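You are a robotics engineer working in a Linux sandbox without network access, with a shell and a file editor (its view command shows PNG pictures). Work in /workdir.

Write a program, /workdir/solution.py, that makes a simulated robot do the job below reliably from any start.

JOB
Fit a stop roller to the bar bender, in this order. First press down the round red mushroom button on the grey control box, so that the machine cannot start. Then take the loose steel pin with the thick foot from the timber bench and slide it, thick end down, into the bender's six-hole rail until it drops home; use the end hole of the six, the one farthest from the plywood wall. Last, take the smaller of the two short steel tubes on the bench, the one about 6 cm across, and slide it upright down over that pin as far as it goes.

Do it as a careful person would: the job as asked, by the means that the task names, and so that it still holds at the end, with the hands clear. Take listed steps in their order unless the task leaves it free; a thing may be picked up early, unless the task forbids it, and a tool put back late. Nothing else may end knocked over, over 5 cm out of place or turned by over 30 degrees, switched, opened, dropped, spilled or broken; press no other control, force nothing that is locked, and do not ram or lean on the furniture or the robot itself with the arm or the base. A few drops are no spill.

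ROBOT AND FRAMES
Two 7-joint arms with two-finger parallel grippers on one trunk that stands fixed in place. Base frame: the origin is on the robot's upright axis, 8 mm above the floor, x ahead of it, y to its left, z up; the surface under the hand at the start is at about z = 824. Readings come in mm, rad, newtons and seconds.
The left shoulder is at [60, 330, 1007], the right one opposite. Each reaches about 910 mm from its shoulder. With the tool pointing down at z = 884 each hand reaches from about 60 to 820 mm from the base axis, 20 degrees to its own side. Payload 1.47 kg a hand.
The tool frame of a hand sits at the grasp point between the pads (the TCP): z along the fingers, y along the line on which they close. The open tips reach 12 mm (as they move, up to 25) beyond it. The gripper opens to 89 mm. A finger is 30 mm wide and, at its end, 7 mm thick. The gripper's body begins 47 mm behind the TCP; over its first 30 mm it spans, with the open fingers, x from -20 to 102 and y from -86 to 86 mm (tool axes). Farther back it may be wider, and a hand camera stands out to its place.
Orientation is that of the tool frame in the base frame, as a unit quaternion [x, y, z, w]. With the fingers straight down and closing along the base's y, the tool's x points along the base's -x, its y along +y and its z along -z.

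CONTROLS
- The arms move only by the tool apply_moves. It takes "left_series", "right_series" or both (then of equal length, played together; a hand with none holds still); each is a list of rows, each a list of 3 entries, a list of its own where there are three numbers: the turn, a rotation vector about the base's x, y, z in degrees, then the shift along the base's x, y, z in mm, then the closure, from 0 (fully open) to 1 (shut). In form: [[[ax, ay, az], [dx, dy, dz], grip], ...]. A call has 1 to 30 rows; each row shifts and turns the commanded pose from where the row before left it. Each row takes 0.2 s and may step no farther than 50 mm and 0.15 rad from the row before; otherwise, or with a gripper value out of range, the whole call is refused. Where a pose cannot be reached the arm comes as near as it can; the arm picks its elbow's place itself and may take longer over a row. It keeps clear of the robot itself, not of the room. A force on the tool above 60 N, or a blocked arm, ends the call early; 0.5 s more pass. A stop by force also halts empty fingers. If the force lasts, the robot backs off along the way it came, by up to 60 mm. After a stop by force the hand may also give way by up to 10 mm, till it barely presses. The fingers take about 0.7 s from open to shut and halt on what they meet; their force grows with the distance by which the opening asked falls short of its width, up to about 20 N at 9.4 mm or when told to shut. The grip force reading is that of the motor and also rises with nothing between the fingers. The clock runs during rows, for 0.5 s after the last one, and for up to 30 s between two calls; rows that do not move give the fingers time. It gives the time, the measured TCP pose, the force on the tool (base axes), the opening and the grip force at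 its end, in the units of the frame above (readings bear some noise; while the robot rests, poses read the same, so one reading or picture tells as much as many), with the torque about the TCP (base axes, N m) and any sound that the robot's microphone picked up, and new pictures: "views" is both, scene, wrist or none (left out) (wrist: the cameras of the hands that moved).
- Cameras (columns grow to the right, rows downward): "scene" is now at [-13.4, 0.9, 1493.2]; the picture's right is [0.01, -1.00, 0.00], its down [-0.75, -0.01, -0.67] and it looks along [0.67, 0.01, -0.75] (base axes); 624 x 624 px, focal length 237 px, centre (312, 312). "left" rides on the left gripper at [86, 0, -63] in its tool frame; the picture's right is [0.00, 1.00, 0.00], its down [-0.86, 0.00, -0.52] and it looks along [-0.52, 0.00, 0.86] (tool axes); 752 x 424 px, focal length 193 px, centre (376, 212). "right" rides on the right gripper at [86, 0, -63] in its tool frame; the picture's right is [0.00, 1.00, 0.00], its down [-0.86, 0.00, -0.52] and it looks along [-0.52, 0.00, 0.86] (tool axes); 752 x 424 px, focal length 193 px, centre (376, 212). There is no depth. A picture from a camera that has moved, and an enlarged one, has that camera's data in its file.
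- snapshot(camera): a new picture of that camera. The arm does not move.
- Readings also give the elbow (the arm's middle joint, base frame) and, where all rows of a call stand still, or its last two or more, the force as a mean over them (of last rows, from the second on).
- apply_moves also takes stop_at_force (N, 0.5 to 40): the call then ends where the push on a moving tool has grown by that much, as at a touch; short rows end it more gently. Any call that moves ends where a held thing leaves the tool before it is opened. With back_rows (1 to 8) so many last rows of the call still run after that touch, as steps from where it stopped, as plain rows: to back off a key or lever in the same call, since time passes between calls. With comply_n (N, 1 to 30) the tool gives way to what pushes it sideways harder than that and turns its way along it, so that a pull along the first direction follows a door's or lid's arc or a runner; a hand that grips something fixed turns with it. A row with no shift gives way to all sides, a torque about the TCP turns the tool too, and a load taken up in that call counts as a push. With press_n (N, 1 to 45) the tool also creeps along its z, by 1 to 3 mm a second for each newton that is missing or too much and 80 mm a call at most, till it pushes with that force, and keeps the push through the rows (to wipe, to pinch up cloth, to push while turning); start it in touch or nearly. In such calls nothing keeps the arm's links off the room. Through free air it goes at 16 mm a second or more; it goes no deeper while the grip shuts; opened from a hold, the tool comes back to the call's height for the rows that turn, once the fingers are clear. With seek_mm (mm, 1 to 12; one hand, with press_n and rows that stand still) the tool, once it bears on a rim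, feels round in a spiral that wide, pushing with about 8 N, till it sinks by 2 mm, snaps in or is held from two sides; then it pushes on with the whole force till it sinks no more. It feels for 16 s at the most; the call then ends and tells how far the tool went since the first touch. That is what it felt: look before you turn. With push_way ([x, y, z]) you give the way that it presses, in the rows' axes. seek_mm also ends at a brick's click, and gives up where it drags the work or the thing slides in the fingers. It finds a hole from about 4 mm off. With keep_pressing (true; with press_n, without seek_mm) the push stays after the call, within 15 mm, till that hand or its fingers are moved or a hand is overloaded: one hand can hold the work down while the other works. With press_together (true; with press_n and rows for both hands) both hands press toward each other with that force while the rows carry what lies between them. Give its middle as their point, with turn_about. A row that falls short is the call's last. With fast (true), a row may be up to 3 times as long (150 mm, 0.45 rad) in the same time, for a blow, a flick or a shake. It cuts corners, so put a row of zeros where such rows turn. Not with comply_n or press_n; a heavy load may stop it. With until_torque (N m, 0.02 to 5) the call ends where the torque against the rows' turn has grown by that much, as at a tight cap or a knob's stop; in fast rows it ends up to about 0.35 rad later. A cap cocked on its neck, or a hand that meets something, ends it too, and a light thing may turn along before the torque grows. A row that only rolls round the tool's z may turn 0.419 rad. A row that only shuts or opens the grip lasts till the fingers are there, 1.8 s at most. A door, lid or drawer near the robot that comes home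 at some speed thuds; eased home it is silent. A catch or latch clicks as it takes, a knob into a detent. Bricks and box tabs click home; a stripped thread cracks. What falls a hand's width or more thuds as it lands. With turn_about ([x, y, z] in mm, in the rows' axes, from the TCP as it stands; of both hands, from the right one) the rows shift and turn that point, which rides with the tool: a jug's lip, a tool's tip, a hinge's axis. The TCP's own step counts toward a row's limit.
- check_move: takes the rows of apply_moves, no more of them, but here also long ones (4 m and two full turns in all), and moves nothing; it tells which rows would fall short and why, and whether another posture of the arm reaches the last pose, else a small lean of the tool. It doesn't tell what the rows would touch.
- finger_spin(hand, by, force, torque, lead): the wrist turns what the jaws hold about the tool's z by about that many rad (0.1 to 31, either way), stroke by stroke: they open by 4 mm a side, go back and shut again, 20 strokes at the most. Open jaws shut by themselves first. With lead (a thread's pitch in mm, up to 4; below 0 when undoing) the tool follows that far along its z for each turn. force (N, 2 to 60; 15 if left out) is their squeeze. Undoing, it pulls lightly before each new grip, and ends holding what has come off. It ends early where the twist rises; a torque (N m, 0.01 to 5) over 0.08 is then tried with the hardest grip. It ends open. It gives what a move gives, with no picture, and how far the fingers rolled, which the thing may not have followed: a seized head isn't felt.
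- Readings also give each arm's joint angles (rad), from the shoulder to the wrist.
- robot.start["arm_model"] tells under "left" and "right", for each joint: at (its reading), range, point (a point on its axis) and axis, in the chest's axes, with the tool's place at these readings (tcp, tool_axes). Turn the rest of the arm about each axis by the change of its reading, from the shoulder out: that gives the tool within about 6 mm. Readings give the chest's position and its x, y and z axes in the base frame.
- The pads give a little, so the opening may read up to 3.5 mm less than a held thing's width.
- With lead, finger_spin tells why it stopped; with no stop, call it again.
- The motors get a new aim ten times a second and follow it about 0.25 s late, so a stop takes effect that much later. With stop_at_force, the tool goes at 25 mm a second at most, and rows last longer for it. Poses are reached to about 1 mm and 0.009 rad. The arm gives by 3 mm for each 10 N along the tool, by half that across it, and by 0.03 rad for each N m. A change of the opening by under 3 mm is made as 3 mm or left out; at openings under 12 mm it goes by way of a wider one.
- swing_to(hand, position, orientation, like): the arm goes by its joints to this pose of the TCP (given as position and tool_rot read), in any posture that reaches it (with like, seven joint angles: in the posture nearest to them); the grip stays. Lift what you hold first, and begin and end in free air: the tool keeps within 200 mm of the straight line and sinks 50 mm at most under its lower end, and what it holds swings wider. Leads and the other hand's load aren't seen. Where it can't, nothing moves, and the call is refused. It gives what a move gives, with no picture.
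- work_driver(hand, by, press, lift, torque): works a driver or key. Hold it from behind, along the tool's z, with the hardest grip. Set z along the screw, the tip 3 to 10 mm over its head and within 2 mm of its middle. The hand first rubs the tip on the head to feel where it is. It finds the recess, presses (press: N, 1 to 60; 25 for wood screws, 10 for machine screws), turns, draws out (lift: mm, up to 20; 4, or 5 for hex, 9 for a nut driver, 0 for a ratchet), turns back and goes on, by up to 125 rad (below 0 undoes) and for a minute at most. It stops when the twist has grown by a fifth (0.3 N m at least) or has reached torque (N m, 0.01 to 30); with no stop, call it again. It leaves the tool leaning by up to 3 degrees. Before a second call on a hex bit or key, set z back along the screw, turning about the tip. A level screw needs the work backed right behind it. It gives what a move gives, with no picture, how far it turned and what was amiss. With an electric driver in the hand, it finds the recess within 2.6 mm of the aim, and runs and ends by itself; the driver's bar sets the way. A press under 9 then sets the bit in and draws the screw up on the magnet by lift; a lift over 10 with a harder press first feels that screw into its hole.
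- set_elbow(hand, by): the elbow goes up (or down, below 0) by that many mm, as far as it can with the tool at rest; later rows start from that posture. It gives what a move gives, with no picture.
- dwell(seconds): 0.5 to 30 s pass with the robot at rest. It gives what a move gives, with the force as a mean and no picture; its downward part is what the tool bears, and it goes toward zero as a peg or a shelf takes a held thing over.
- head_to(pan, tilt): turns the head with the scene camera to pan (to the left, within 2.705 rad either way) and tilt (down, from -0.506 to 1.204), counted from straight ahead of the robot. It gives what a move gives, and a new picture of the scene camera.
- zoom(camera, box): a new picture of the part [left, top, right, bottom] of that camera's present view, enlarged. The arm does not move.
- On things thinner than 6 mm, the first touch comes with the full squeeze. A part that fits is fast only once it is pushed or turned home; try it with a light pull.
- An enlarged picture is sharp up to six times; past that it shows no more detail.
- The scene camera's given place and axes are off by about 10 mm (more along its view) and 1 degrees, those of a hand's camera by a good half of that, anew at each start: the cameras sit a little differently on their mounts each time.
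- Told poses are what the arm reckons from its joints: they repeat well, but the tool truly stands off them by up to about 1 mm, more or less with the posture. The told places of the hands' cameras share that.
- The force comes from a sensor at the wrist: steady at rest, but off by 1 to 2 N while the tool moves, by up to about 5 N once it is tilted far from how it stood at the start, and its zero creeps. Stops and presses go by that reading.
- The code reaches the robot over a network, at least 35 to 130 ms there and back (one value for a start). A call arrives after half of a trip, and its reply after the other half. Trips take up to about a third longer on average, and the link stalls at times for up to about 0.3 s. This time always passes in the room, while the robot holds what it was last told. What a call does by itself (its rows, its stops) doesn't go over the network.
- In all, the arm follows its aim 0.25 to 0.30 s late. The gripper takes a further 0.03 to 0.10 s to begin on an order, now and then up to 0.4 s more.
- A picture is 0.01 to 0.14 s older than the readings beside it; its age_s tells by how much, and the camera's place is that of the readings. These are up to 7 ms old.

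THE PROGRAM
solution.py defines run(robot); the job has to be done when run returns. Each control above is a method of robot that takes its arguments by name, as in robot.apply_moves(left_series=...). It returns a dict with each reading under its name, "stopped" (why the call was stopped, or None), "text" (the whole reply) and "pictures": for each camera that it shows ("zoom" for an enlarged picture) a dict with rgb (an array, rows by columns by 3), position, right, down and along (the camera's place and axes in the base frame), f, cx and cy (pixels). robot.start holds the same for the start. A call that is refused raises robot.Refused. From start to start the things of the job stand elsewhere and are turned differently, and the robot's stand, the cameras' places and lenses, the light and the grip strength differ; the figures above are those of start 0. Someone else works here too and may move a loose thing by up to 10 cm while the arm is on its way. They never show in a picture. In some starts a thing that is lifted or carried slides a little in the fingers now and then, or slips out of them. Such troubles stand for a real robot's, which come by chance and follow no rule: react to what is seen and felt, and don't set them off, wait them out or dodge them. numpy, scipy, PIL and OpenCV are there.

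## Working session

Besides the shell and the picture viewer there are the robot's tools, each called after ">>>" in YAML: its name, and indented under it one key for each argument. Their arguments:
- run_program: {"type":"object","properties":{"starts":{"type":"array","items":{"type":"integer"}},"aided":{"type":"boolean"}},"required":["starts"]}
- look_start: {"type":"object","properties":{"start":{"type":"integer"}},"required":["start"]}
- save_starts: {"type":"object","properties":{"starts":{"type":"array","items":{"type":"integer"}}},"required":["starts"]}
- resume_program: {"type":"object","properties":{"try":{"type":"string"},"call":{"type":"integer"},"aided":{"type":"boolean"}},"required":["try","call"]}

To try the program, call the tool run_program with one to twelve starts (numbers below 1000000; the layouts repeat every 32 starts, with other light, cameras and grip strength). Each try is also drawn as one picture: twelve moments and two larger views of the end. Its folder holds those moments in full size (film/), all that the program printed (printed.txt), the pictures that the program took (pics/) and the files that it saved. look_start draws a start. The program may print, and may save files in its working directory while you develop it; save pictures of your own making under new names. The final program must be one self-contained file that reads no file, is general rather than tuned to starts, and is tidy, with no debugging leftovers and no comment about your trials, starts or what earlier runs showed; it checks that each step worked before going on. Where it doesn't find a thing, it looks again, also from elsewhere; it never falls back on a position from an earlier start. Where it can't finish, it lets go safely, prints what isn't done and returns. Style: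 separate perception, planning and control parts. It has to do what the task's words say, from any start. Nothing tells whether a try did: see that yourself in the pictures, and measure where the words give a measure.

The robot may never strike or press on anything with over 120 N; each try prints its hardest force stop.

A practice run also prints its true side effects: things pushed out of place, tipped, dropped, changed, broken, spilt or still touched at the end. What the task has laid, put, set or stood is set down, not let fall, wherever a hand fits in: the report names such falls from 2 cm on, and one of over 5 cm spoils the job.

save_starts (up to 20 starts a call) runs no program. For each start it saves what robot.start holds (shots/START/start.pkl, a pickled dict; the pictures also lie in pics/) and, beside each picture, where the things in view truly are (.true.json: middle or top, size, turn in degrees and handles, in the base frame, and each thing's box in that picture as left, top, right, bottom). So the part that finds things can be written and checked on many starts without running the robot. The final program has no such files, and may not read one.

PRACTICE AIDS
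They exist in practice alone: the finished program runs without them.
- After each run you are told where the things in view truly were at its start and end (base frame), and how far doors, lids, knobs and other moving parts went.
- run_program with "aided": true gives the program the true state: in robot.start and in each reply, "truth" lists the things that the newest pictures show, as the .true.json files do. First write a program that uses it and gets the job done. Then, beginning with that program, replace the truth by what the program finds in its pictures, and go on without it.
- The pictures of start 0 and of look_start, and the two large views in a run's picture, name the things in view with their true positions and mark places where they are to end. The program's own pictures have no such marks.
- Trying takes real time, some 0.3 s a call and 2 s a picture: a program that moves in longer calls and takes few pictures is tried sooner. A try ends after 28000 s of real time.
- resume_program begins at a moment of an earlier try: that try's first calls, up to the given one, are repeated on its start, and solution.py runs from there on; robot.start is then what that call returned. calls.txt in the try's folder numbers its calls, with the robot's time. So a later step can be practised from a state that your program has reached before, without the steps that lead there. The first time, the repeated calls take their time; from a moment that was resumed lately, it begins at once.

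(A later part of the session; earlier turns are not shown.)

>>> run_program:
  starts: [0]
  aided: true

```text
start 0: the program ran to its end; ended at 9 s after 15 calls; force stops 0; side effects: none; picture: runs/003_start0/film.png
truly, at the start (base frame, mm): emergency stop middle [709.0, -284.0, 934.0], slid to 0.0 (shut 0.0, open 8.0); spare stop pin middle [473.0, -70.0, 883.0], turned -52.0 degrees; first pin rail hole top [491.0, 355.0, 792.0], turned 4.0 degrees; small roller bush middle [349.0, -87.0, 852.0], turned -23.0 degrees
truly, at the end (base frame, mm): emergency stop middle [709.0, -284.0, 934.0], slid to 0.0 (shut 0.0, open 8.0); spare stop pin middle [473.0, -70.0, 883.0], turned -52.0 degrees; first pin rail hole top [491.0, 355.0, 792.0], turned 4.0 degrees; small roller bush middle [349.0, -87.0, 852.0], turned -23.0 degrees; mains isolator middle [697.0, -104.0, 920.0], turned to 0.0 degrees (shut 0.0, open 90.0); bend angle dial middle [703.0, -194.0, 920.0], turned to 50.0 degrees (shut 0.0, open 100.0); thin feed roller middle [700.0, 223.0, 820.0], turned to 0.0 degrees (shut 0.0, open 360.0); return key middle [644.0, -288.0, 916.0], slid to -0.0 (shut 0.0, open 5.0)
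truly, parts that move: emergency stop slides from 0 (shut) to 8 (open) mm: 0 at the start, 0 to 0 on the way, 0 at the end; large open stirrup leg turns from 0 (shut) to 50 (open) degrees: 0 at the start, 0 to 0 on the way, 0 at the end; large open stirrup leg turns from 0 (shut) to 50 (open) degrees: 0 at the start, 0 to 0 on the way, 0 at the end; rusty large open stirrup leg turns from 0 (shut) to 50 (open) degrees: 0 at the start, 0 to 0 on the way, 0 at the end; large open stirrup leg turns from 0 (shut) to 50 (open) degrees: -0 at the start, -0 to -0 on the way, -0 at the end; large open stirrup inner bend turns from 0 (shut) to 50 (open) degrees: 0 at the start, 0 to 0 on the way, 0 at the end; thin feed roller turns from 0 (shut) to 360 (open) degrees: 0 at the start, 0 to 0 on the way, 0 at the end; mains isolator turns from 0 (shut) to 90 (open) degrees: 0 at the start, 0 to 0 on the way, 0 at the end
0, 0.0]
right_ft_force: [0.1, 0.1, 0.2]
right_ft_torque: [-0.01, 0.01, 0.01]
right_grip_width: 88.8
right_grasp_force: 0.1
right_joint angles: [1.225, -0.585, -0.443, 1.66, -0.264, 2.007, -2.407]
right_elbow: [39.9, -453.1, 1277.1]
left joints allow a turn about the tool's z of: [0.0, -6.283]
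chest position: [0.1, 0.1, 1006.9]
chest axes: [[1.0, -0.0001, 0.0], [0.0001, 1.0, -0.0001], [0.0, 0.0001, 1.0]]
head pan, tilt: [0.01, 0.843]
{'position': array([ 485. ,  194.5, 1073.4]), 'right': array([0.002, 1.   , 0.003]), 'down': array([ 0.8563, -0.0032,  0.5164]), 'along': array([ 0.5164,  0.0015, -0.8563]), 'f': 410.0, 'cx': 41.0, 'cy': 445.2, 'age_s': 0.024, 'rgb': (424, 752, 3)}
clock: 8.1
left_position: [472.3, 29.8, 1030.4]
left_tool_rot: [0.001, 1.0, 0.001, 0.001]
left_ft_force: [0.0, -0.5, 0.2]
left_ft_torque: [0.07, 0.01, 0.0]
left_grip_width: 88.8
left_grasp_force: 0.1
left_joint angles: [1.087, 0.119, -0.485, 1.731, 0.054, 1.304, -2.553]
left_elbow: [118.8, 270.0, 1292.1]
right_position: [316.7, -229.8, 1243.2]
right_tool_rot: [0.0, 1.0, 0.001, 0.0]
right_ft_force: [0.0, 0.3, 0.2]
right_ft_torque: [-0.04, 0.01, 0.0]
right_grip_width: 88.8
right_grasp_force: 0.1
right_joint angles: [1.225, -0.585, -0.443, 1.66, -0.264, 2.007, -2.407]
right_elbow: [39.9, -453.1, 1277.1]
left joints allow a turn about the tool's z of: [0.524, -6.283]
chest position: [0.1, -0.0, 1006.9]
chest axes: [[1.0, 0.0, 0.0], [0.0, 1.0, 0.0], [0.0, 0.0, 1.0]]
head pan, tilt: [0.01, 0.843]
{'position': array([ 386. ,   29.5, 1093.8]), 'right': array([0.002 , 1.    , 0.0027]), 'down': array([ 0.8552, -0.0032,  0.5183]), 'along': array([ 0.5183,  0.0013, -0.8552]), 'f': 410.0, 'cx': 560.4, 'cy': 277.7, 'age_s': 0.021, 'rgb': (424, 752, 3)}
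{'position': array([ 386.1,   29.7, 1093.8]), 'right': array([0.0019, 1.    , 0.0024]), 'down': array([ 0.8553, -0.0029,  0.518 ]), 'along': array([ 0.518 ,  0.0011, -0.8553]), 'f': 410.0, 'cx': 634.6, 'cy': 449.4, 'age_s': 0.028, 'rgb': (424, 752, 3)}
{'position': array([ 386.3,   29.9, 1093.8]), 'right': array([0.0017, 1.    , 0.0023]), 'down': array([ 0.8554, -0.0026,  0.5179]), 'along': array([ 0.5179,  0.0011, -0.8554]), 'f': 193.4, 'cx': 376.0, 'cy': 212.0, 'age_s': 0.035, 'rgb': (424, 752, 3)}
{'position': array([ 386.3,   29.9, 1093.7]), 'right': array([0.0016, 1.    , 0.0022]), 'down': array([ 0.8555, -0.0025,  0.5178]), 'along': array([ 0.5178,  0.001 , -0.8555]), 'f': 386.7, 'cx': 552.0, 'cy': 424.0, 'age_s': 0.042, 'rgb': (424, 752, 3)}
```

```bash
cd /workdir; ls runs/003_start0 runs/003_start0/pics; cat runs/003_start0/calls.txt | cut -c1-200; head -40 runs/003_start0/printed.txt; cat > mont.py <<'E'
import sys
from PIL import Image,ImageDraw
def mont(files,out,n=2,scale=1.0):
    ims=[Image.open(f).convert('RGB') if isinstance(f,str) else Image.fromarray(f) for f in files]
    ims=[i.resize((int(i.width*scale),int(i.height*scale)),Image.LANCZOS) for i in ims]
    w=max(i.width for i in ims);h=max(i.height for i in ims)
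    M=Image.new('RGB',(w*n,h*((len(ims)+n-1)//n)))
    for k,i in enumerate(ims):
        if isinstance(files[k],str): ImageDraw.Draw(i).text((2,2),files[k].replace('runs/','').replace('pics/',''),fill=(0,255,0))
        M.paste(i,((k%n)*w,(k//n)*h))
    M.save(out)
if __name__=='__main__':
    mont(sys.argv[4:],sys.argv[1],int(sys.argv[2]),float(sys.argv[3]))
E
python3 mont.py pics/a.png 2 1 $(ls runs/003_start0/pics/*.png | grep -v 000_ | head -4);python3 mont.py pics/b.png 2 1 $(ls runs/003_start0/pics/*.png | grep -v 000_ | tail -n +5 | head -9)
```

```text
runs/003_start0:
calls.txt
film
film.png
pics
printed.txt
solution.py

runs/003_start0/pics:
000_left.json
000_left.png
000_right.json
000_right.png
000_scene.json
000_scene.png
001_zoom.json
001_zoom.png
002_zoom.json
002_zoom.png
003_zoom.json
003_zoom.png
004_zoom.json
004_zoom.png
005_left.json
005_left.png
006_zoom.json
006_zoom.png
007_left.json
007_left.png
008_zoom.json
008_zoom.png
009_left.json
009_left.png
011_zoom.json
011_zoom.png
012_left.json
012_left.png
013_zoom.json
013_zoom.png
014_zoom.json
014_zoom.png
015_zoom.json
015_zoom.png
016_zoom.json
016_zoom.png
1 0.1 s zoom
2 0.3 s zoom
3 0.4 s zoom
4 0.5 s zoom
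5 3.0 s apply_moves
6 3.1 s zoom
7 4.4 s apply_moves
8 4.6 s zoom
9 6.3 s apply_moves
10 6.4 s zoom
11 8.1 s apply_moves
12 8.3 s zoom
13 8.4 s zoom
14 8.6 s zoom
15 8.7 s zoom
6.00 times; it has an f, cx and cy of its own {'position': array([-1.3400e+01,  9.0000e-01,  1.4932e+03]), 'right': array([ 0.0103, -0.9999,  0.    ]), 'down': array([-0.7464, -0.0077, -0.6655]), 'along': array([ 0.6654,  0.0068, -0.7464]), 'f': 1424.7, 'cx': -24.0, 'cy': 576.0, 'age_s': 0.026, 'rgb': (624, 624, 3)}
clock: 3.0
left_position: [490.3, 355.8, 1100.1]
left_tool_rot: [0.002, 1.0, 0.0, -0.001]
left_ft_force: [0.1, 0.2, -0.2]
left_ft_torque: [-0.03, 0.0, 0.0]
left_grip_width: 88.8
left_grasp_force: 0.1
left_joint angles: [0.84, -0.23, -0.785, 1.824, -0.162, 1.484, -3.063]
left_elbow: [66.9, 378.1, 1301.0]
right_position: [316.8, -229.8, 1243.1]
right_tool_rot: [0.0, 1.0, 0.001, 0.0]
right_ft_force: [0.2, 0.4, -0.1]
right_ft_torque: [-0.05, 0.02, 0.01]
right_grip_width: 88.8
right_grasp_force: 0.1
right_joint angles: [1.225, -0.585, -0.443, 1.66, -0.264, 2.007, -2.407]
right_elbow: [39.9, -453.1, 1277.1]
left joints allow a turn about the tool's z of: [0.0, -6.109]
chest position: [0.1, 0.1, 1006.9]
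chest axes: [[1.0, 0.0, 0.0], [0.0, 1.0, -0.0001], [0.0, 0.0001, 1.0]]
head pan, tilt: [0.01, 0.843]
{'position': array([ 404.7,  355.5, 1164.1]), 'right': array([0.0022, 1.    , 0.0014]), 'down': array([ 0.8558, -0.0026,  0.5174]), 'along': array([ 5.174e-01,  1.000e-04, -8.558e-01]), 'f': 410.0, 'cx': 378.1, 'cy': 328.6, 'age_s': 0.039, 'rgb': (424, 752, 3)}
clock: 4.4
left_position: [490.8, 335.4, 1010.1]
left_tool_rot: [0.001, 1.0, 0.001, -0.001]
left_ft_force: [0.1, 0.2, 0.1]
left_ft_torque: [-0.03, 0.03, -0.01]
left_grip_width: 88.8
left_grasp_force: 0.0
left_joint angles: [0.827, -0.22, -0.771, 2.079, -0.164, 1.227, -3.019]
left_elbow: [67.9, 375.0, 1300.8]
right_position: [316.7, -229.8, 1243.2]
right_tool_rot: [0.0, 1.0, 0.001, 0.0]
right_ft_force: [0.1, 0.0, -0.2]
right_ft_torque: [0.01, 0.01, 0.01]
right_grip_width: 88.8
right_grasp_force: 0.1
right_joint angles: [1.225, -0.585, -0.443, 1.66, -0.264, 2.007, -2.407]
right_elbow: [39.9, -453.1, 1277.1]
```

View /workdir/pics/a.png

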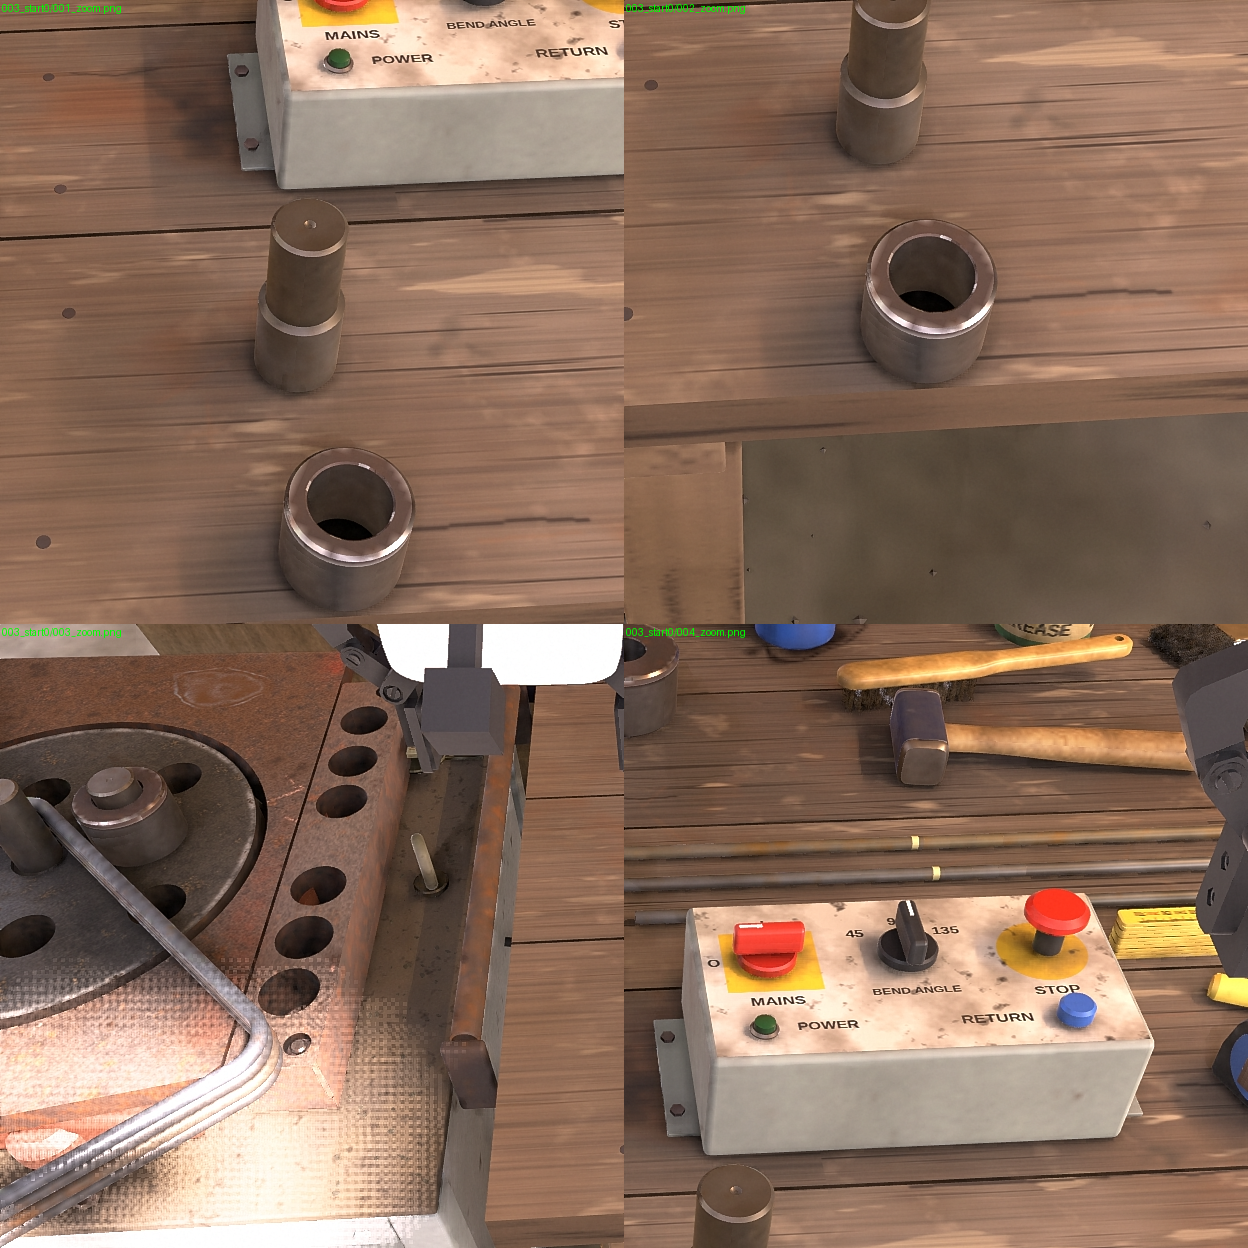

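View /workdir/pics/b.png

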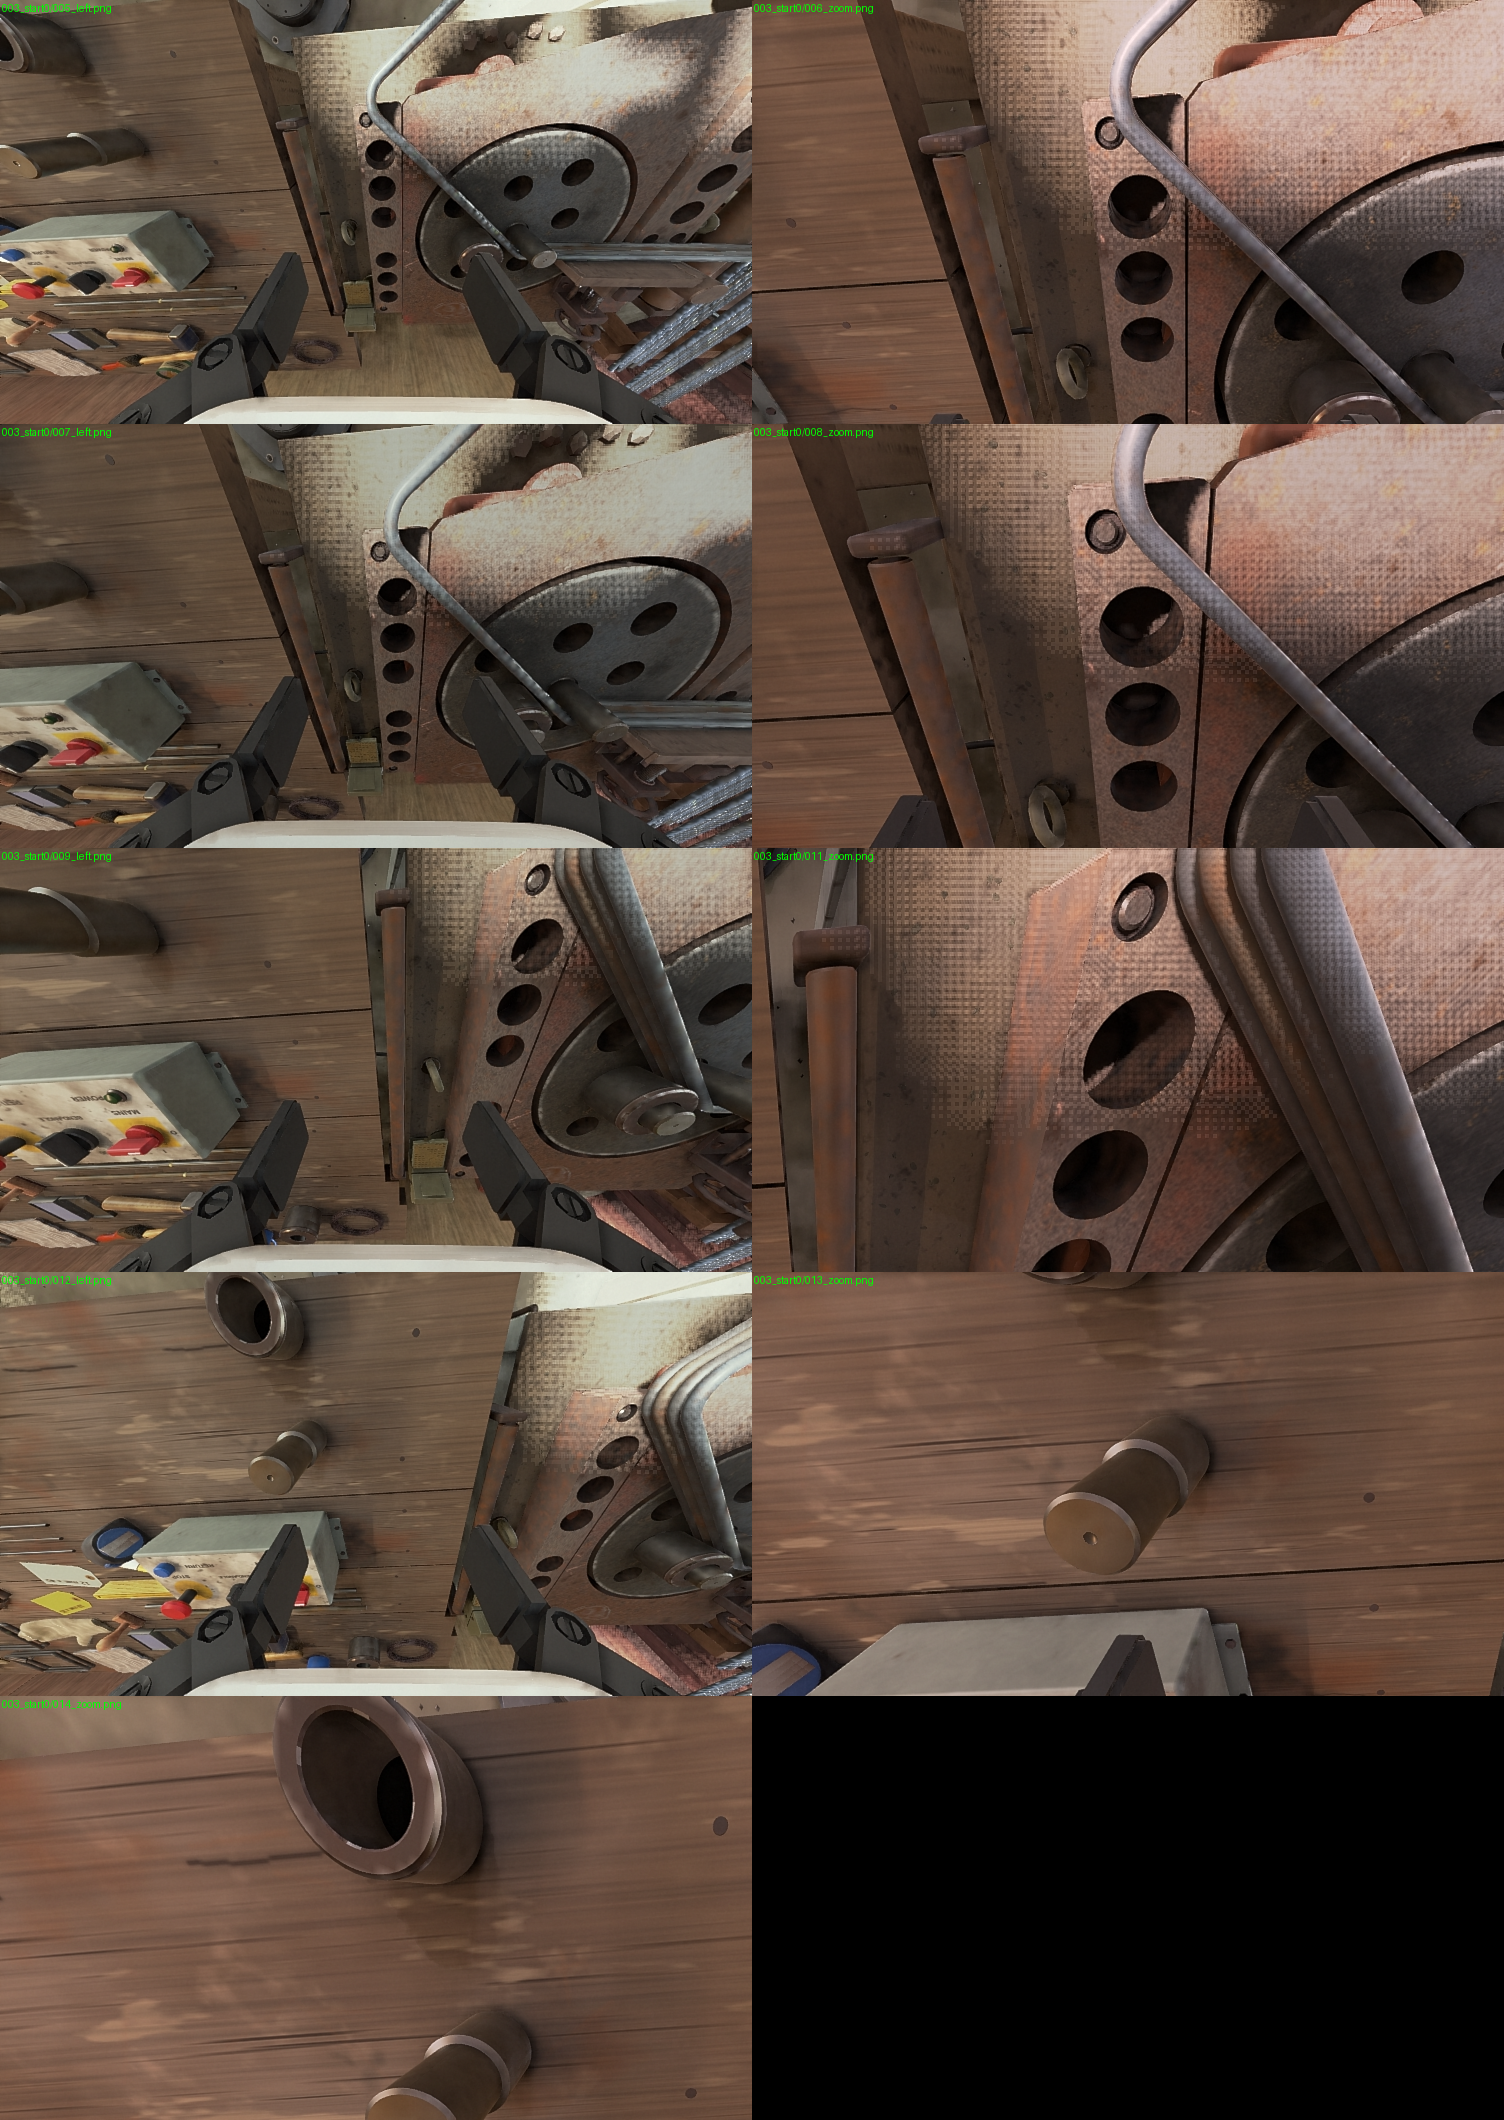

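```bash
cd /workdir; cat > solution.py <<'E'
import numpy as np, pickle
from scipy.spatial.transform import Rotation as Rot
DOWN=Rot.from_quat([0,1,0,0])
def att(yaw,pitch=0,roll=0): return Rot.from_euler('z',yaw,degrees=True)*DOWN*Rot.from_euler('yx',[pitch,roll],degrees=True)
class Arm:
    def __init__(s,robot,name): s.robot=robot; s.n=name; s.r=robot.start; s.grip=0; s.yaw=0
    @property
    def pos(s): return np.array(s.r[s.n+'_position'])
    @property
    def rot(s): return Rot.from_quat(s.r[s.n+'_tool_rot'])
    def rows(s,rows,tag='',**k):
        s.r=s.robot.apply_moves(**{s.n+'_series':rows},**k); s.log(tag); return s.r
    def log(s,tag):
        r=s.r;n=s.n
        extra=[l for l in r['text'].split('\n') if not l.startswith(('left_','right_','chest','head','clock','truth'))]
        print(tag,r['clock'],r[n+'_position'],r[n+'_tool_rot'],'F',r[n+'_ft_force'],'T',r[n+'_ft_torque'],'w',r[n+'_grip_width'],r[n+'_grasp_force'],'j7',r[n+'_joint angles'][6],r['stopped'],extra)
    def go(s,X,yaw=None,pitch=0,roll=0,step=35,still=2,tag='go',**k):
        yaw=s.yaw if yaw is None else yaw
        d=np.array(X,float)-s.pos
        spin=np.radians(yaw-s.yaw); R0=s.rot
        rest=((Rot.from_rotvec([0,0,spin])*R0).inv()*att(yaw,pitch,roll)).as_rotvec()
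        n=int(max(np.linalg.norm(d)/step,(abs(spin)+np.linalg.norm(rest))/0.14))+1
        Rs=[Rot.from_rotvec([0,0,spin*i/n])*R0*Rot.from_rotvec(rest*i/n) for i in range(n+1)]
        rows=[[(b*a.inv()).as_rotvec(degrees=True).tolist(),(d/n).tolist(),s.grip] for a,b in zip(Rs,Rs[1:])]+[[[0,0,0],[0,0,0],s.grip]]*still
        s.yaw=yaw
        while len(rows)>30: s.rows(rows[:25],tag); rows=rows[25:]
        return s.rows(rows,tag,**k)
    def jaws(s,g,**k): s.grip=g; return s.rows([[[0,0,0],[0,0,0],g]]*3,'jaws',**k)
    def dz(s,d,n,tag='dz',**k): return s.rows([[[0,0,0],[0,0,d/n],s.grip]]*n,tag,**k)
def run(robot):
    s=robot.start
    T={t['name']:t for t in s['truth']}
    L=Arm(robot,'left');R=Arm(robot,'right')
    data=[]
    def keep(tag,r,cam='left'):
        for t in r.get('truth',[]): T[t['name']]=t
        data.append(dict(tag=tag,pic=r['pictures'][cam],truth=dict(T),pos=L.pos,quat=L.rot.as_quat()))
        pickle.dump(data,open('data.pkl','wb'))
        print('   truth',[(T[n]['centre'],T[n]['tilt']) for n in ('spare stop pin','small roller bush')],T['emergency stop']['now'])
    C=lambda n:np.array(T[n].get('centre',T[n].get('top')))
    R.go([300,-520,1230])
    for X,y,p,ro in [((430,-100,1130),0,0,0),((400,220,1130),20,0,0),((520,330,1130),90,25,0),((540,100,1130),180,0,0),((500,-60,1130),260,20,0),((560,-30,1150),110,25,0)]:
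        keep('survey',L.go(X,y,p,ro,views='wrist'))
        keep('surveyz',robot.zoom(camera='left',box=[94,0,658,318]),'zoom')
    print(L.r.keys())
    L.go([420,200,1130],90)
    es=np.array(T['emergency stop']['handles'][0])
    R.grip=1
    R.go(es+[0,0,120]); R.go(es+[0,0,40]); R.dz(-30,15,stop_at_force=3)
    for i in range(12):
        r=R.rows([[[0,0,0],[0,0,-1.5],1]]+[[[0,0,0],[0,0,0],1]]*2,'press')
        if r['right_ft_force'][2]>35: break
    R.go(es+[0,0,40]); R.dz(-30,15,stop_at_force=3)
    R.go(es+[0,0,150]);R.go([300,-520,1200])
    hole=C('first pin rail hole'); hy=135+T['first pin rail hole']['yaw']
    keep('hole',L.go(hole+[0,0,220],hy,views='wrist'))
    keep('hole',L.go(hole+[0,0,220],hy-100,views='wrist'))
    for name in ('spare stop pin','small roller bush'):
        yaw=90 if C(name)[0]>es[0]-110 else 0
        if yaw==90: yaw=270
        for i in range(3):
            c=C(name); top=T[name]['foot_top_z'][1]; foot=T[name]['foot_top_z'][0]
            keep(name,L.go([c[0],c[1],foot+190],yaw,views='wrist'))
            if np.linalg.norm(C(name)-c)<2: break
        keep(name,L.go([c[0],c[1],top+30],views='wrist'))
        c=C(name)
        keep(name+' at',L.go([c[0],c[1],top-10],step=15,views='wrist'))
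        L.jaws(1); z0=L.pos[2]
        keep(name+' held',L.go([c[0],c[1],z0+15],step=5,views='wrist'))
        zc=z0+125
        L.go([c[0],c[1],zc],step=20)
        keep(name+' carried',L.go([hole[0],hole[1],zc],hy,step=25,views='wrist'))
        if name=='spare stop pin': zt=hole[2]+75+z0-foot
        else: zt=hole[2]+130+z0-foot; hole[:2]=C('spare stop pin')[:2]
        keep(name+' over',L.go([hole[0],hole[1],zt],step=15,views='wrist'))
        L.dz(-90,30,stop_at_force=8)
        keep(name+' in',L.dz(0,3,views='wrist'))
        L.jaws(0.25 if name=='spare stop pin' else 0.05)
        keep(name+' done',L.go(L.pos+[0,0,110],step=20,views='both'))
        L.grip=0
E
```

```text
(no output)
```

>>> run_program:
  starts: [0]
  aided: true

```text
start 0: the program ran to its end; ended at 130 s after 59 calls; force stops 0; side effects: none; picture: runs/004_start0/film.png
truly, at the start (base frame, mm): emergency stop middle [709.0, -284.0, 934.0], slid to 0.0 (shut 0.0, open 8.0); spare stop pin middle [473.0, -70.0, 883.0], turned -52.0 degrees; first pin rail hole top [491.0, 355.0, 792.0], turned 4.0 degrees; small roller bush middle [349.0, -87.0, 852.0], turned -23.0 degrees
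truly, at the end (base frame, mm): emergency stop middle [709.0, -284.0, 926.0], slid to 8.0 (shut 0.0, open 8.0); spare stop pin middle [491.0, 355.0, 851.0], turned 87.0 degrees; first pin rail hole top [491.0, 355.0, 792.0], turned 4.0 degrees; small roller bush middle [405.0, 75.0, 852.0], turned 26.0 degrees; large open stirrup leg middle [346.0, 524.0, 883.0], turned to 0.0 degrees (shut 0.0, open 50.0); large open stirrup leg middle [346.0, 525.0, 871.0], turned to 0.0 degrees (shut 0.0, open 50.0); rusty large open stirrup leg middle [347.0, 522.0, 859.0], turned to 0.0 degrees (shut 0.0, open 50.0); large open stirrup leg middle [346.0, 525.0, 847.0], turned to -0.0 degrees (shut 0.0, open 50.0); medium roller bush middle [673.0, 546.0, 869.0], turned 4.0 degrees; short bending pin middle [673.0, 546.0, 847.0], turned 4.0 degrees; thin feed roller middle [700.0, 223.0, 820.0], turned to 0.0 degrees (shut 0.0, open 360.0); large open stirrup inner bend middle [652.0, 599.0, 884.0], turned to 0.0 degrees (shut 0.0, open 50.0); lump of scale middle [337.0, 488.0, 781.0], turned -20.0 degrees; lump of scale middle [328.0, 521.0, 782.0], turned 156.0 degrees; lump of scale middle [335.0, 553.0, 781.0], turned 134.0 degrees; long centre pin middle [647.0, 635.0, 852.0], turned 4.0 degrees
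truly, parts that move: emergency stop slides from 0 (shut) to 8 (open) mm: 0 at the start, 0 to 8 on the way, 8 at the end; mains isolator turns from 0 (shut) to 90 (open) degrees: 0 at the start, 0 to 0 on the way, 0 at the end; return key slides from 0 (shut) to 5 (open) mm: -0 at the start, -0 to -0 on the way, -0 at the end; bend angle dial turns from 0 (shut) to 100 (open) degrees: 50 at the start, 50 to 50 on the way, 50 at the end; large open stirrup leg turns from 0 (shut) to 50 (open) degrees: 0 at the start, 0 to 0 on the way, 0 at the end; large open stirrup leg turns from 0 (shut) to 50 (open) degrees: 0 at the start, 0 to 0 on the way, 0 at the end; rusty large open stirrup leg turns from 0 (shut) to 50 (open) degrees: 0 at the start, 0 to 0 on the way, 0 at the end; large open stirrup leg turns from 0 (shut) to 50 (open) degrees: -0 at the start, -0 to -0 on the way, -0 at the end
"left joints allow a turn about the tool's z of: [0.873, -5.411]"]
go 111.4 [348.7, -87.3, 885.8] [0.0, 1.0, 0.0, 0.001] F [-0.3, -0.1, -8.3] T [0.01, -0.02, 0.01] w 64.0 20.2 j7 -2.135 None ["left joints allow a turn about the tool's z of: [0.873, -5.236]"]
   truth [([491.0, 355.0, 851.0], 0), ([349.0, -88.0, 867.0], 0)] 8.0
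go 113.7 [348.8, -87.7, 994.7] [-0.001, 1.0, 0.0, 0.001] F [-0.2, 0.0, -7.9] T [0.01, -0.02, 0.0] w 64.0 19.8 j7 -2.154 None ["left joints allow a turn about the tool's z of: [0.873, -5.236]"]
go 116.4 [416.7, 123.6, 994.7] [-0.545, 0.838, -0.003, -0.002] F [-0.1, 0.3, -0.1] T [-0.04, 0.0, 0.0] w 0.0 10.6 j7 -1.461 stopped in row 10 (left hand): the held thing left the tool; the commanded pose is now the measured one ["left joints allow a turn about the tool's z of: [1.571, -4.538]", 'heard: thud', 'stopped in row 10 (left hand): the held thing left the tool; the commanded pose is now the measured one']
   truth [([491.0, 355.0, 851.0], 0), ([405.0, 75.0, 852.0], 0)] 8.0
go 120.9 [492.0, 355.2, 967.2] [0.937, -0.349, 0.0, 0.001] F [-0.1, -0.1, -0.2] T [0.01, -0.01, 0.0] w 0.0 10.4 j7 -0.744 None ["left joints allow a turn about the tool's z of: [2.269, -3.84]"]
   truth [([491.0, 355.0, 851.0], 0), ([405.0, 75.0, 852.0], 0)] 8.0
dz 124.3 [492.0, 355.1, 935.8] [0.937, -0.35, -0.001, 0.001] F [-0.4, 0.1, 0.4] T [0.0, -0.03, 0.0] w 0.0 10.3 j7 -0.752 stopped in row 14 (left hand): the force on the tool changed by as much as was asked; the commanded pose now lies on the row's line, as far along as the tool got ["left joints allow a turn about the tool's z of: [2.269, -3.84]", "stopped in row 14 (left hand): the force on the tool changed by as much as was asked; the commanded pose now lies on the row's line, as far along as the tool got"]
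dz 125.6 [492.1, 355.0, 935.8] [0.937, -0.35, 0.0, 0.001] F [0.0, -0.1, -0.3] T [0.02, 0.0, 0.01] w 0.0 10.1 j7 -0.752 None ["left joints allow a turn about the tool's z of: [2.269, -3.84]"]
   truth [([491.0, 355.0, 851.0], 0), ([405.0, 75.0, 852.0], 0)] 8.0
jaws 127.6 [491.7, 354.9, 935.6] [0.937, -0.349, 0.0, 0.001] F [0.0, -0.3, -0.1] T [0.04, 0.0, 0.01] w 84.4 0.0 j7 -0.75 None ["left joints allow a turn about the tool's z of: [2.269, -3.84]"]
go 129.9 [491.7, 354.8, 1045.6] [0.937, -0.349, 0.0, 0.0] F [0.1, -0.1, -0.1] T [0.0, 0.02, 0.01] w 84.4 0.2 j7 -0.737 None ["left joints allow a turn about the tool's z of: [2.269, -3.84]"]
   truth [([491.0, 355.0, 851.0], 0), ([405.0, 75.0, 852.0], 0)] 8.0
```

```bash
cd /workdir; sed -E 's/"(left|right) joints allow[^"]*",? ?//' runs/004_start0/printed.txt | cut -c1-230; ls runs/004_start0
```

```text
go 2.8 [299.3, -519.6, 1229.3] [0.0, 1.0, 0.001, 0.0] F [0.3, 0.3, 0.1] T [-0.05, 0.05, -0.01] w 88.8 0.1 j7 -2.843 None []
go 5.1 [429.2, -99.7, 1129.9] [0.002, 1.0, 0.001, 0.001] F [0.1, 0.0, 0.1] T [0.01, 0.03, 0.0] w 88.8 0.0 j7 -2.262 None []
   truth [([473.0, -70.0, 883.0], 0), ([349.0, -87.0, 852.0], 0)] 0.0
   truth [([473.0, -70.0, 883.0], 0), ([349.0, -87.0, 852.0], 0)] 0.0
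go 8.3 [400.5, 220.5, 1130.5] [-0.174, 0.985, 0.0, 0.0] F [0.3, -0.2, 0.1] T [0.03, 0.05, -0.01] w 88.8 0.0 j7 -2.41 None []
   truth [([473.0, -70.0, 883.0], 0), ([349.0, -87.0, 852.0], 0)] 0.0
   truth [([473.0, -70.0, 883.0], 0), ([349.0, -87.0, 852.0], 0)] 0.0
go 12.0 [520.4, 329.6, 1130.2] [0.693, -0.688, 0.151, 0.154] F [0.9, -0.3, 1.3] T [0.12, 0.12, -0.06] w 88.8 0.0 j7 -1.787 None []
   truth [([473.0, -70.0, 883.0], 0), ([349.0, -87.0, 852.0], 0)] 0.0
   truth [([473.0, -70.0, 883.0], 0), ([349.0, -87.0, 852.0], 0)] 0.0
go 16.2 [539.8, 100.3, 1129.7] [1.0, -0.002, 0.0, -0.002] F [0.6, 0.2, -0.1] T [-0.03, 0.1, 0.0] w 88.8 0.1 j7 0.44 None []
   truth [([473.0, -70.0, 883.0], 0), ([349.0, -87.0, 852.0], 0)] 0.0
   truth [([473.0, -70.0, 883.0], 0), ([349.0, -87.0, 852.0], 0)] 0.0
go 19.5 [503.5, -41.7, 1130.0] [0.803, 0.575, 0.126, -0.091] F [-0.2, 0.1, -1.2] T [0.04, -0.01, -0.01] w 88.8 0.0 j7 1.915 None ['left hand out of reach, approached as far as the arm can: row 12 (row 12: the arm is stretched; sho
   truth [([473.0, -70.0, 883.0], 0), ([349.0, -87.0, 852.0], 0)] 0.0
   truth [([473.0, -70.0, 883.0], 0), ([349.0, -87.0, 852.0], 0)] 0.0
go 24.9 [560.1, -28.8, 1150.5] [0.798, -0.561, 0.178, 0.125] F [0.4, 0.0, 1.3] T [0.08, 0.09, -0.02] w 88.8 0.0 j7 -0.761 None []
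   truth [([473.0, -70.0, 883.0], 0), ([349.0, -87.0, 852.0], 0)] 0.0
   truth [([473.0, -70.0, 883.0], 0), ([349.0, -87.0, 852.0], 0)] 0.0
dict_keys(['stopped', 'text', 'clock', 'left_position', 'left_tool_rot', 'left_ft_force', 'left_mean force', 'left_ft_torque', 'left_grip_width', 'left_grasp_force', 'left_joint angles', 'left_elbow', 'right_position', 'right_tool
go 27.8 [420.1, 199.9, 1130.5] [-0.707, 0.707, -0.002, 0.0] F [0.1, 0.0, 0.0] T [-0.01, 0.02, 0.0] w 88.8 0.1 j7 -1.203 None []
go 31.9 [708.9, -284.0, 1058.6] [0.0, 1.0, -0.002, 0.0] F [0.1, 0.0, 0.3] T [0.01, 0.0, 0.0] w 0.0 15.8 j7 -2.887 None []
go 33.7 [709.0, -284.0, 978.1] [0.0, 1.0, -0.002, -0.001] F [-0.1, 0.1, 0.1] T [-0.01, -0.02, 0.01] w 0.0 15.6 j7 -2.663 None []
dz 35.8 [708.9, -284.2, 968.7] [0.0, 1.0, -0.002, -0.001] F [0.3, 0.1, 1.0] T [-0.01, 0.02, 0.0] w 0.0 14.5 j7 -2.651 stopped in row 8 (right hand): the force on the tool changed by as much as was asked; the commanded pose now lie
press 37.1 [708.9, -284.2, 968.6] [0.0, 1.0, -0.002, 0.0] F [-0.1, -0.3, 3.4] T [-0.01, 0.03, -0.01] w 0.0 13.8 j7 -2.651 None []
press 38.4 [708.9, -284.2, 968.4] [0.0, 1.0, -0.002, 0.0] F [-0.1, -0.6, 4.9] T [-0.02, 0.06, 0.0] w 0.0 13.9 j7 -2.651 None []
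press 39.7 [708.9, -284.2, 968.3] [0.0, 1.0, -0.002, 0.0] F [-0.4, -0.8, 6.2] T [-0.02, 0.06, 0.01] w 0.0 13.7 j7 -2.649 None []
press 41.0 [708.9, -284.3, 962.0] [0.0, 1.0, -0.002, -0.001] F [0.2, 0.3, 0.3] T [-0.04, 0.02, 0.0] w 0.0 16.5 j7 -2.646 None ['heard: click']
press 42.2 [708.9, -284.2, 960.7] [0.0, 1.0, -0.002, -0.001] F [0.1, -0.1, 0.5] T [0.02, 0.02, 0.0] w 0.0 14.4 j7 -2.644 None []
press 43.5 [708.9, -284.2, 960.7] [0.0, 1.0, -0.002, -0.001] F [0.1, -0.2, 2.6] T [0.02, 0.02, -0.02] w 0.0 14.2 j7 -2.642 None []
press 44.8 [708.9, -284.2, 960.6] [0.0, 1.0, -0.002, 0.0] F [-0.3, -0.5, 5.6] T [0.02, 0.03, 0.03] w 0.0 14.1 j7 -2.642 None []
press 46.1 [708.9, -284.2, 960.6] [0.0, 1.0, -0.001, 0.0] F [-0.3, -0.7, 7.0] T [0.02, 0.07, 0.0] w 0.0 13.9 j7 -2.642 None []
press 47.3 [708.8, -284.2, 960.6] [0.0, 1.0, -0.001, 0.001] F [-0.6, -0.9, 9.7] T [0.01, 0.1, 0.03] w 0.0 14.2 j7 -2.641 None []
press 48.6 [708.8, -284.2, 960.6] [0.0, 1.0, -0.001, 0.001] F [-0.8, -1.0, 11.2] T [-0.01, 0.12, 0.02] w 0.0 14.2 j7 -2.641 None []
press 49.9 [708.8, -284.2, 960.6] [0.0, 1.0, -0.001, 0.002] F [-1.1, -1.3, 14.0] T [0.01, 0.14, 0.03] w 0.0 13.4 j7 -2.641 None []
press 51.2 [708.8, -284.2, 960.5] [0.0, 1.0, -0.001, 0.002] F [-1.3, -1.4, 15.4] T [-0.01, 0.17, 0.04] w 0.0 14.4 j7 -2.641 None []
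go 52.5 [709.4, -284.0, 967.4] [0.0, 1.0, 0.004, -0.004] F [0.0, 0.1, 0.2] T [-0.01, 0.0, 0.0] w 0.0 16.3 j7 -2.656 None []
dz 54.4 [709.4, -283.5, 960.8] [0.0, 1.0, 0.004, -0.004] F [-0.1, 0.3, 0.9] T [-0.05, -0.01, 0.01] w 0.0 14.2 j7 -2.649 stopped in row 6 (right hand): the force on the tool changed by as much as was asked; the commanded pose now l
go 56.2 [707.0, -284.3, 1065.7] [0.002, 1.0, -0.001, 0.003] F [0.3, 0.2, 0.3] T [-0.03, 0.03, 0.0] w 0.0 16.3 j7 -2.89 None ['right hand out of reach, approached as far as the arm can: row 4 (row 4: joint 1 at its end (1 is at the
go 60.3 [299.2, -519.7, 1200.2] [0.002, 1.0, 0.0, 0.002] F [0.1, 0.5, 0.3] T [-0.07, 0.0, -0.01] w 0.0 16.5 j7 -2.826 None []
go 62.8 [491.1, 355.6, 1011.7] [0.936, -0.351, 0.002, 0.0] F [0.2, 0.0, -0.1] T [-0.01, 0.04, -0.01] w 88.8 0.1 j7 -0.745 None []
   truth [([473.0, -70.0, 883.0], 0), ([349.0, -87.0, 852.0], 0)] 8.0
go 66.5 [491.1, 355.3, 1011.9] [-0.336, 0.942, 0.0, 0.002] F [0.2, -0.1, 0.1] T [0.0, 0.04, 0.0] w 88.8 0.1 j7 -2.466 None []
   truth [([473.0, -70.0, 883.0], 0), ([349.0, -87.0, 852.0], 0)] 8.0
go 70.2 [472.8, -70.1, 1013.2] [0.0, 1.0, -0.001, -0.001] F [-0.1, -0.1, 0.0] T [0.01, -0.01, 0.0] w 88.8 0.0 j7 -2.351 None []
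   truth [([473.0, -70.0, 883.0], 0), ([349.0, -87.0, 852.0], 0)] 8.0
go 71.8 [472.5, -69.8, 973.0] [0.0, 1.0, 0.003, -0.001] F [0.0, 0.0, 0.0] T [0.0, 0.01, 0.01] w 88.8 0.1 j7 -2.358 None []
   truth [([473.0, -70.0, 883.0], 0), ([349.0, -87.0, 852.0], 0)] 8.0
go 73.5 [473.6, -69.7, 933.2] [0.0, 1.0, -0.001, 0.004] F [-0.1, 0.1, 0.0] T [-0.01, -0.01, 0.0] w 88.8 0.1 j7 -2.356 None []
   truth [([473.0, -70.0, 883.0], 0), ([349.0, -87.0, 852.0], 0)] 8.0
jaws 75.4 [473.6, -69.5, 933.4] [0.0, 1.0, 0.0, 0.004] F [-1.2, 2.6, 0.6] T [0.0, -0.11, -0.02] w 39.6 20.1 j7 -2.354 None []
go 78.0 [472.6, -70.9, 948.1] [0.0, 1.0, 0.001, -0.002] F [-0.4, 0.2, -13.7] T [-0.02, -0.04, 0.0] w 39.6 20.2 j7 -2.354 None []
   truth [([472.0, -71.0, 898.0], 0), ([349.0, -87.0, 852.0], 0)] 8.0
go 80.3 [473.3, -69.7, 1058.2] [0.0, 1.0, 0.001, -0.002] F [-0.4, -0.1, -14.4] T [0.01, -0.06, 0.0] w 39.6 20.5 j7 -2.354 None []
go 85.1 [491.3, 355.7, 1059.0] [0.937, -0.35, -0.001, -0.001] F [-0.1, 0.2, -14.1] T [-0.04, 0.0, 0.01] w 39.6 19.7 j7 -0.733 None []
   truth [([492.0, 355.0, 1009.0], 0), ([349.0, -87.0, 852.0], 0)] 8.0
go 87.5 [490.4, 354.8, 977.3] [0.936, -0.351, -0.001, -0.001] F [-0.1, 0.0, -13.8] T [-0.01, -0.01, 0.0] w 39.6 20.0 j7 -0.737 None []
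   truth [([491.0, 354.0, 927.0], 0), ([349.0, -87.0, 852.0], 0)] 8.0
dz 93.8 [490.6, 355.0, 901.7] [0.936, -0.352, 0.0, -0.002] F [0.0, -0.2, -12.1] T [-0.04, 0.01, 0.0] w 39.6 20.0 j7 -0.759 stopped in row 28 (left hand): the force on the tool changed by as much as was asked; the commanded pose no
dz 95.1 [490.7, 355.0, 901.7] [0.936, -0.351, 0.0, -0.001] F [-0.2, -0.2, -12.2] T [-0.08, -0.03, 0.0] w 39.6 19.5 j7 -0.759 None []
   truth [([492.0, 354.0, 852.0], 0), ([349.0, -87.0, 852.0], 0)] 8.0
jaws 97.4 [490.9, 354.2, 900.4] [0.936, -0.351, 0.0, -0.001] F [0.0, 0.0, -0.2] T [-0.01, 0.0, 0.02] w 66.4 0.0 j7 -0.759 None []
go 99.7 [490.6, 354.6, 1010.0] [0.936, -0.351, 0.0, -0.001] F [-0.4, -0.3, -0.4] T [0.04, -0.07, 0.0] w 66.4 0.1 j7 -0.737 None []
   truth [([491.0, 355.0, 851.0], 0), ([349.0, -87.0, 852.0], 0)] 8.0
go 104.4 [348.4, -86.5, 1014.0] [0.0, 1.0, 0.002, -0.002] F [-0.3, -0.2, -0.2] T [0.04, -0.04, 0.0] w 88.8 0.0 j7 -2.162 None []
   truth [([491.0, 355.0, 851.0], 0), ([349.0, -87.0, 852.0], 0)] 8.0
go 106.1 [349.2, -86.8, 909.3] [0.0, 1.0, -0.002, 0.001] F [0.0, -0.3, -0.1] T [0.03, 0.03, 0.0] w 88.8 0.1 j7 -2.145 None []
   truth [([491.0, 355.0, 851.0], 0), ([349.0, -87.0, 852.0], 0)] 8.0
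go 107.8 [348.7, -86.8, 870.0] [0.0, 1.0, -0.001, 0.001] F [0.0, -0.2, 0.0] T [0.04, 0.0, 0.02] w 88.8 0.1 j7 -2.131 None []
   truth [([491.0, 355.0, 851.0], 0), ([349.0, -87.0, 852.0], 0)] 8.0
jaws 109.5 [348.8, -86.7, 870.1] [-0.001, 1.0, -0.001, 0.001] F [0.5, -1.8, -0.1] T [0.09, 0.02, 0.02] w 64.0 19.9 j7 -2.131 None []
go 111.4 [348.7, -87.3, 885.8] [0.0, 1.0, 0.0, 0.001] F [-0.3, -0.1, -8.3] T [0.01, -0.02, 0.01] w 64.0 20.2 j7 -2.135 None []
   truth [([491.0, 355.0, 851.0], 0), ([349.0, -88.0, 867.0], 0)] 8.0
go 113.7 [348.8, -87.7, 994.7] [-0.001, 1.0, 0.0, 0.001] F [-0.2, 0.0, -7.9] T [0.01, -0.02, 0.0] w 64.0 19.8 j7 -2.154 None []
go 116.4 [416.7, 123.6, 994.7] [-0.545, 0.838, -0.003, -0.002] F [-0.1, 0.3, -0.1] T [-0.04, 0.0, 0.0] w 0.0 10.6 j7 -1.461 stopped in row 10 (left hand): the held thing left the tool; the commanded pose is now the measured one ['
   truth [([491.0, 355.0, 851.0], 0), ([405.0, 75.0, 852.0], 0)] 8.0
go 120.9 [492.0, 355.2, 967.2] [0.937, -0.349, 0.0, 0.001] F [-0.1, -0.1, -0.2] T [0.01, -0.01, 0.0] w 0.0 10.4 j7 -0.744 None []
   truth [([491.0, 355.0, 851.0], 0), ([405.0, 75.0, 852.0], 0)] 8.0
dz 124.3 [492.0, 355.1, 935.8] [0.937, -0.35, -0.001, 0.001] F [-0.4, 0.1, 0.4] T [0.0, -0.03, 0.0] w 0.0 10.3 j7 -0.752 stopped in row 14 (left hand): the force on the tool changed by as much as was asked; the commanded pose now 
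dz 125.6 [492.1, 355.0, 935.8] [0.937, -0.35, 0.0, 0.001] F [0.0, -0.1, -0.3] T [0.02, 0.0, 0.01] w 0.0 10.1 j7 -0.752 None []
   truth [([491.0, 355.0, 851.0], 0), ([405.0, 75.0, 852.0], 0)] 8.0
jaws 127.6 [491.7, 354.9, 935.6] [0.937, -0.349, 0.0, 0.001] F [0.0, -0.3, -0.1] T [0.04, 0.0, 0.01] w 84.4 0.0 j7 -0.75 None []
go 129.9 [491.7, 354.8, 1045.6] [0.937, -0.349, 0.0, 0.0] F [0.1, -0.1, -0.1] T [0.0, 0.02, 0.01] w 84.4 0.2 j7 -0.737 None []
   truth [([491.0, 355.0, 851.0], 0), ([405.0, 75.0, 852.0], 0)] 8.0
calls.txt
data.pkl
film
film.png
pics
printed.txt
solution.py
```

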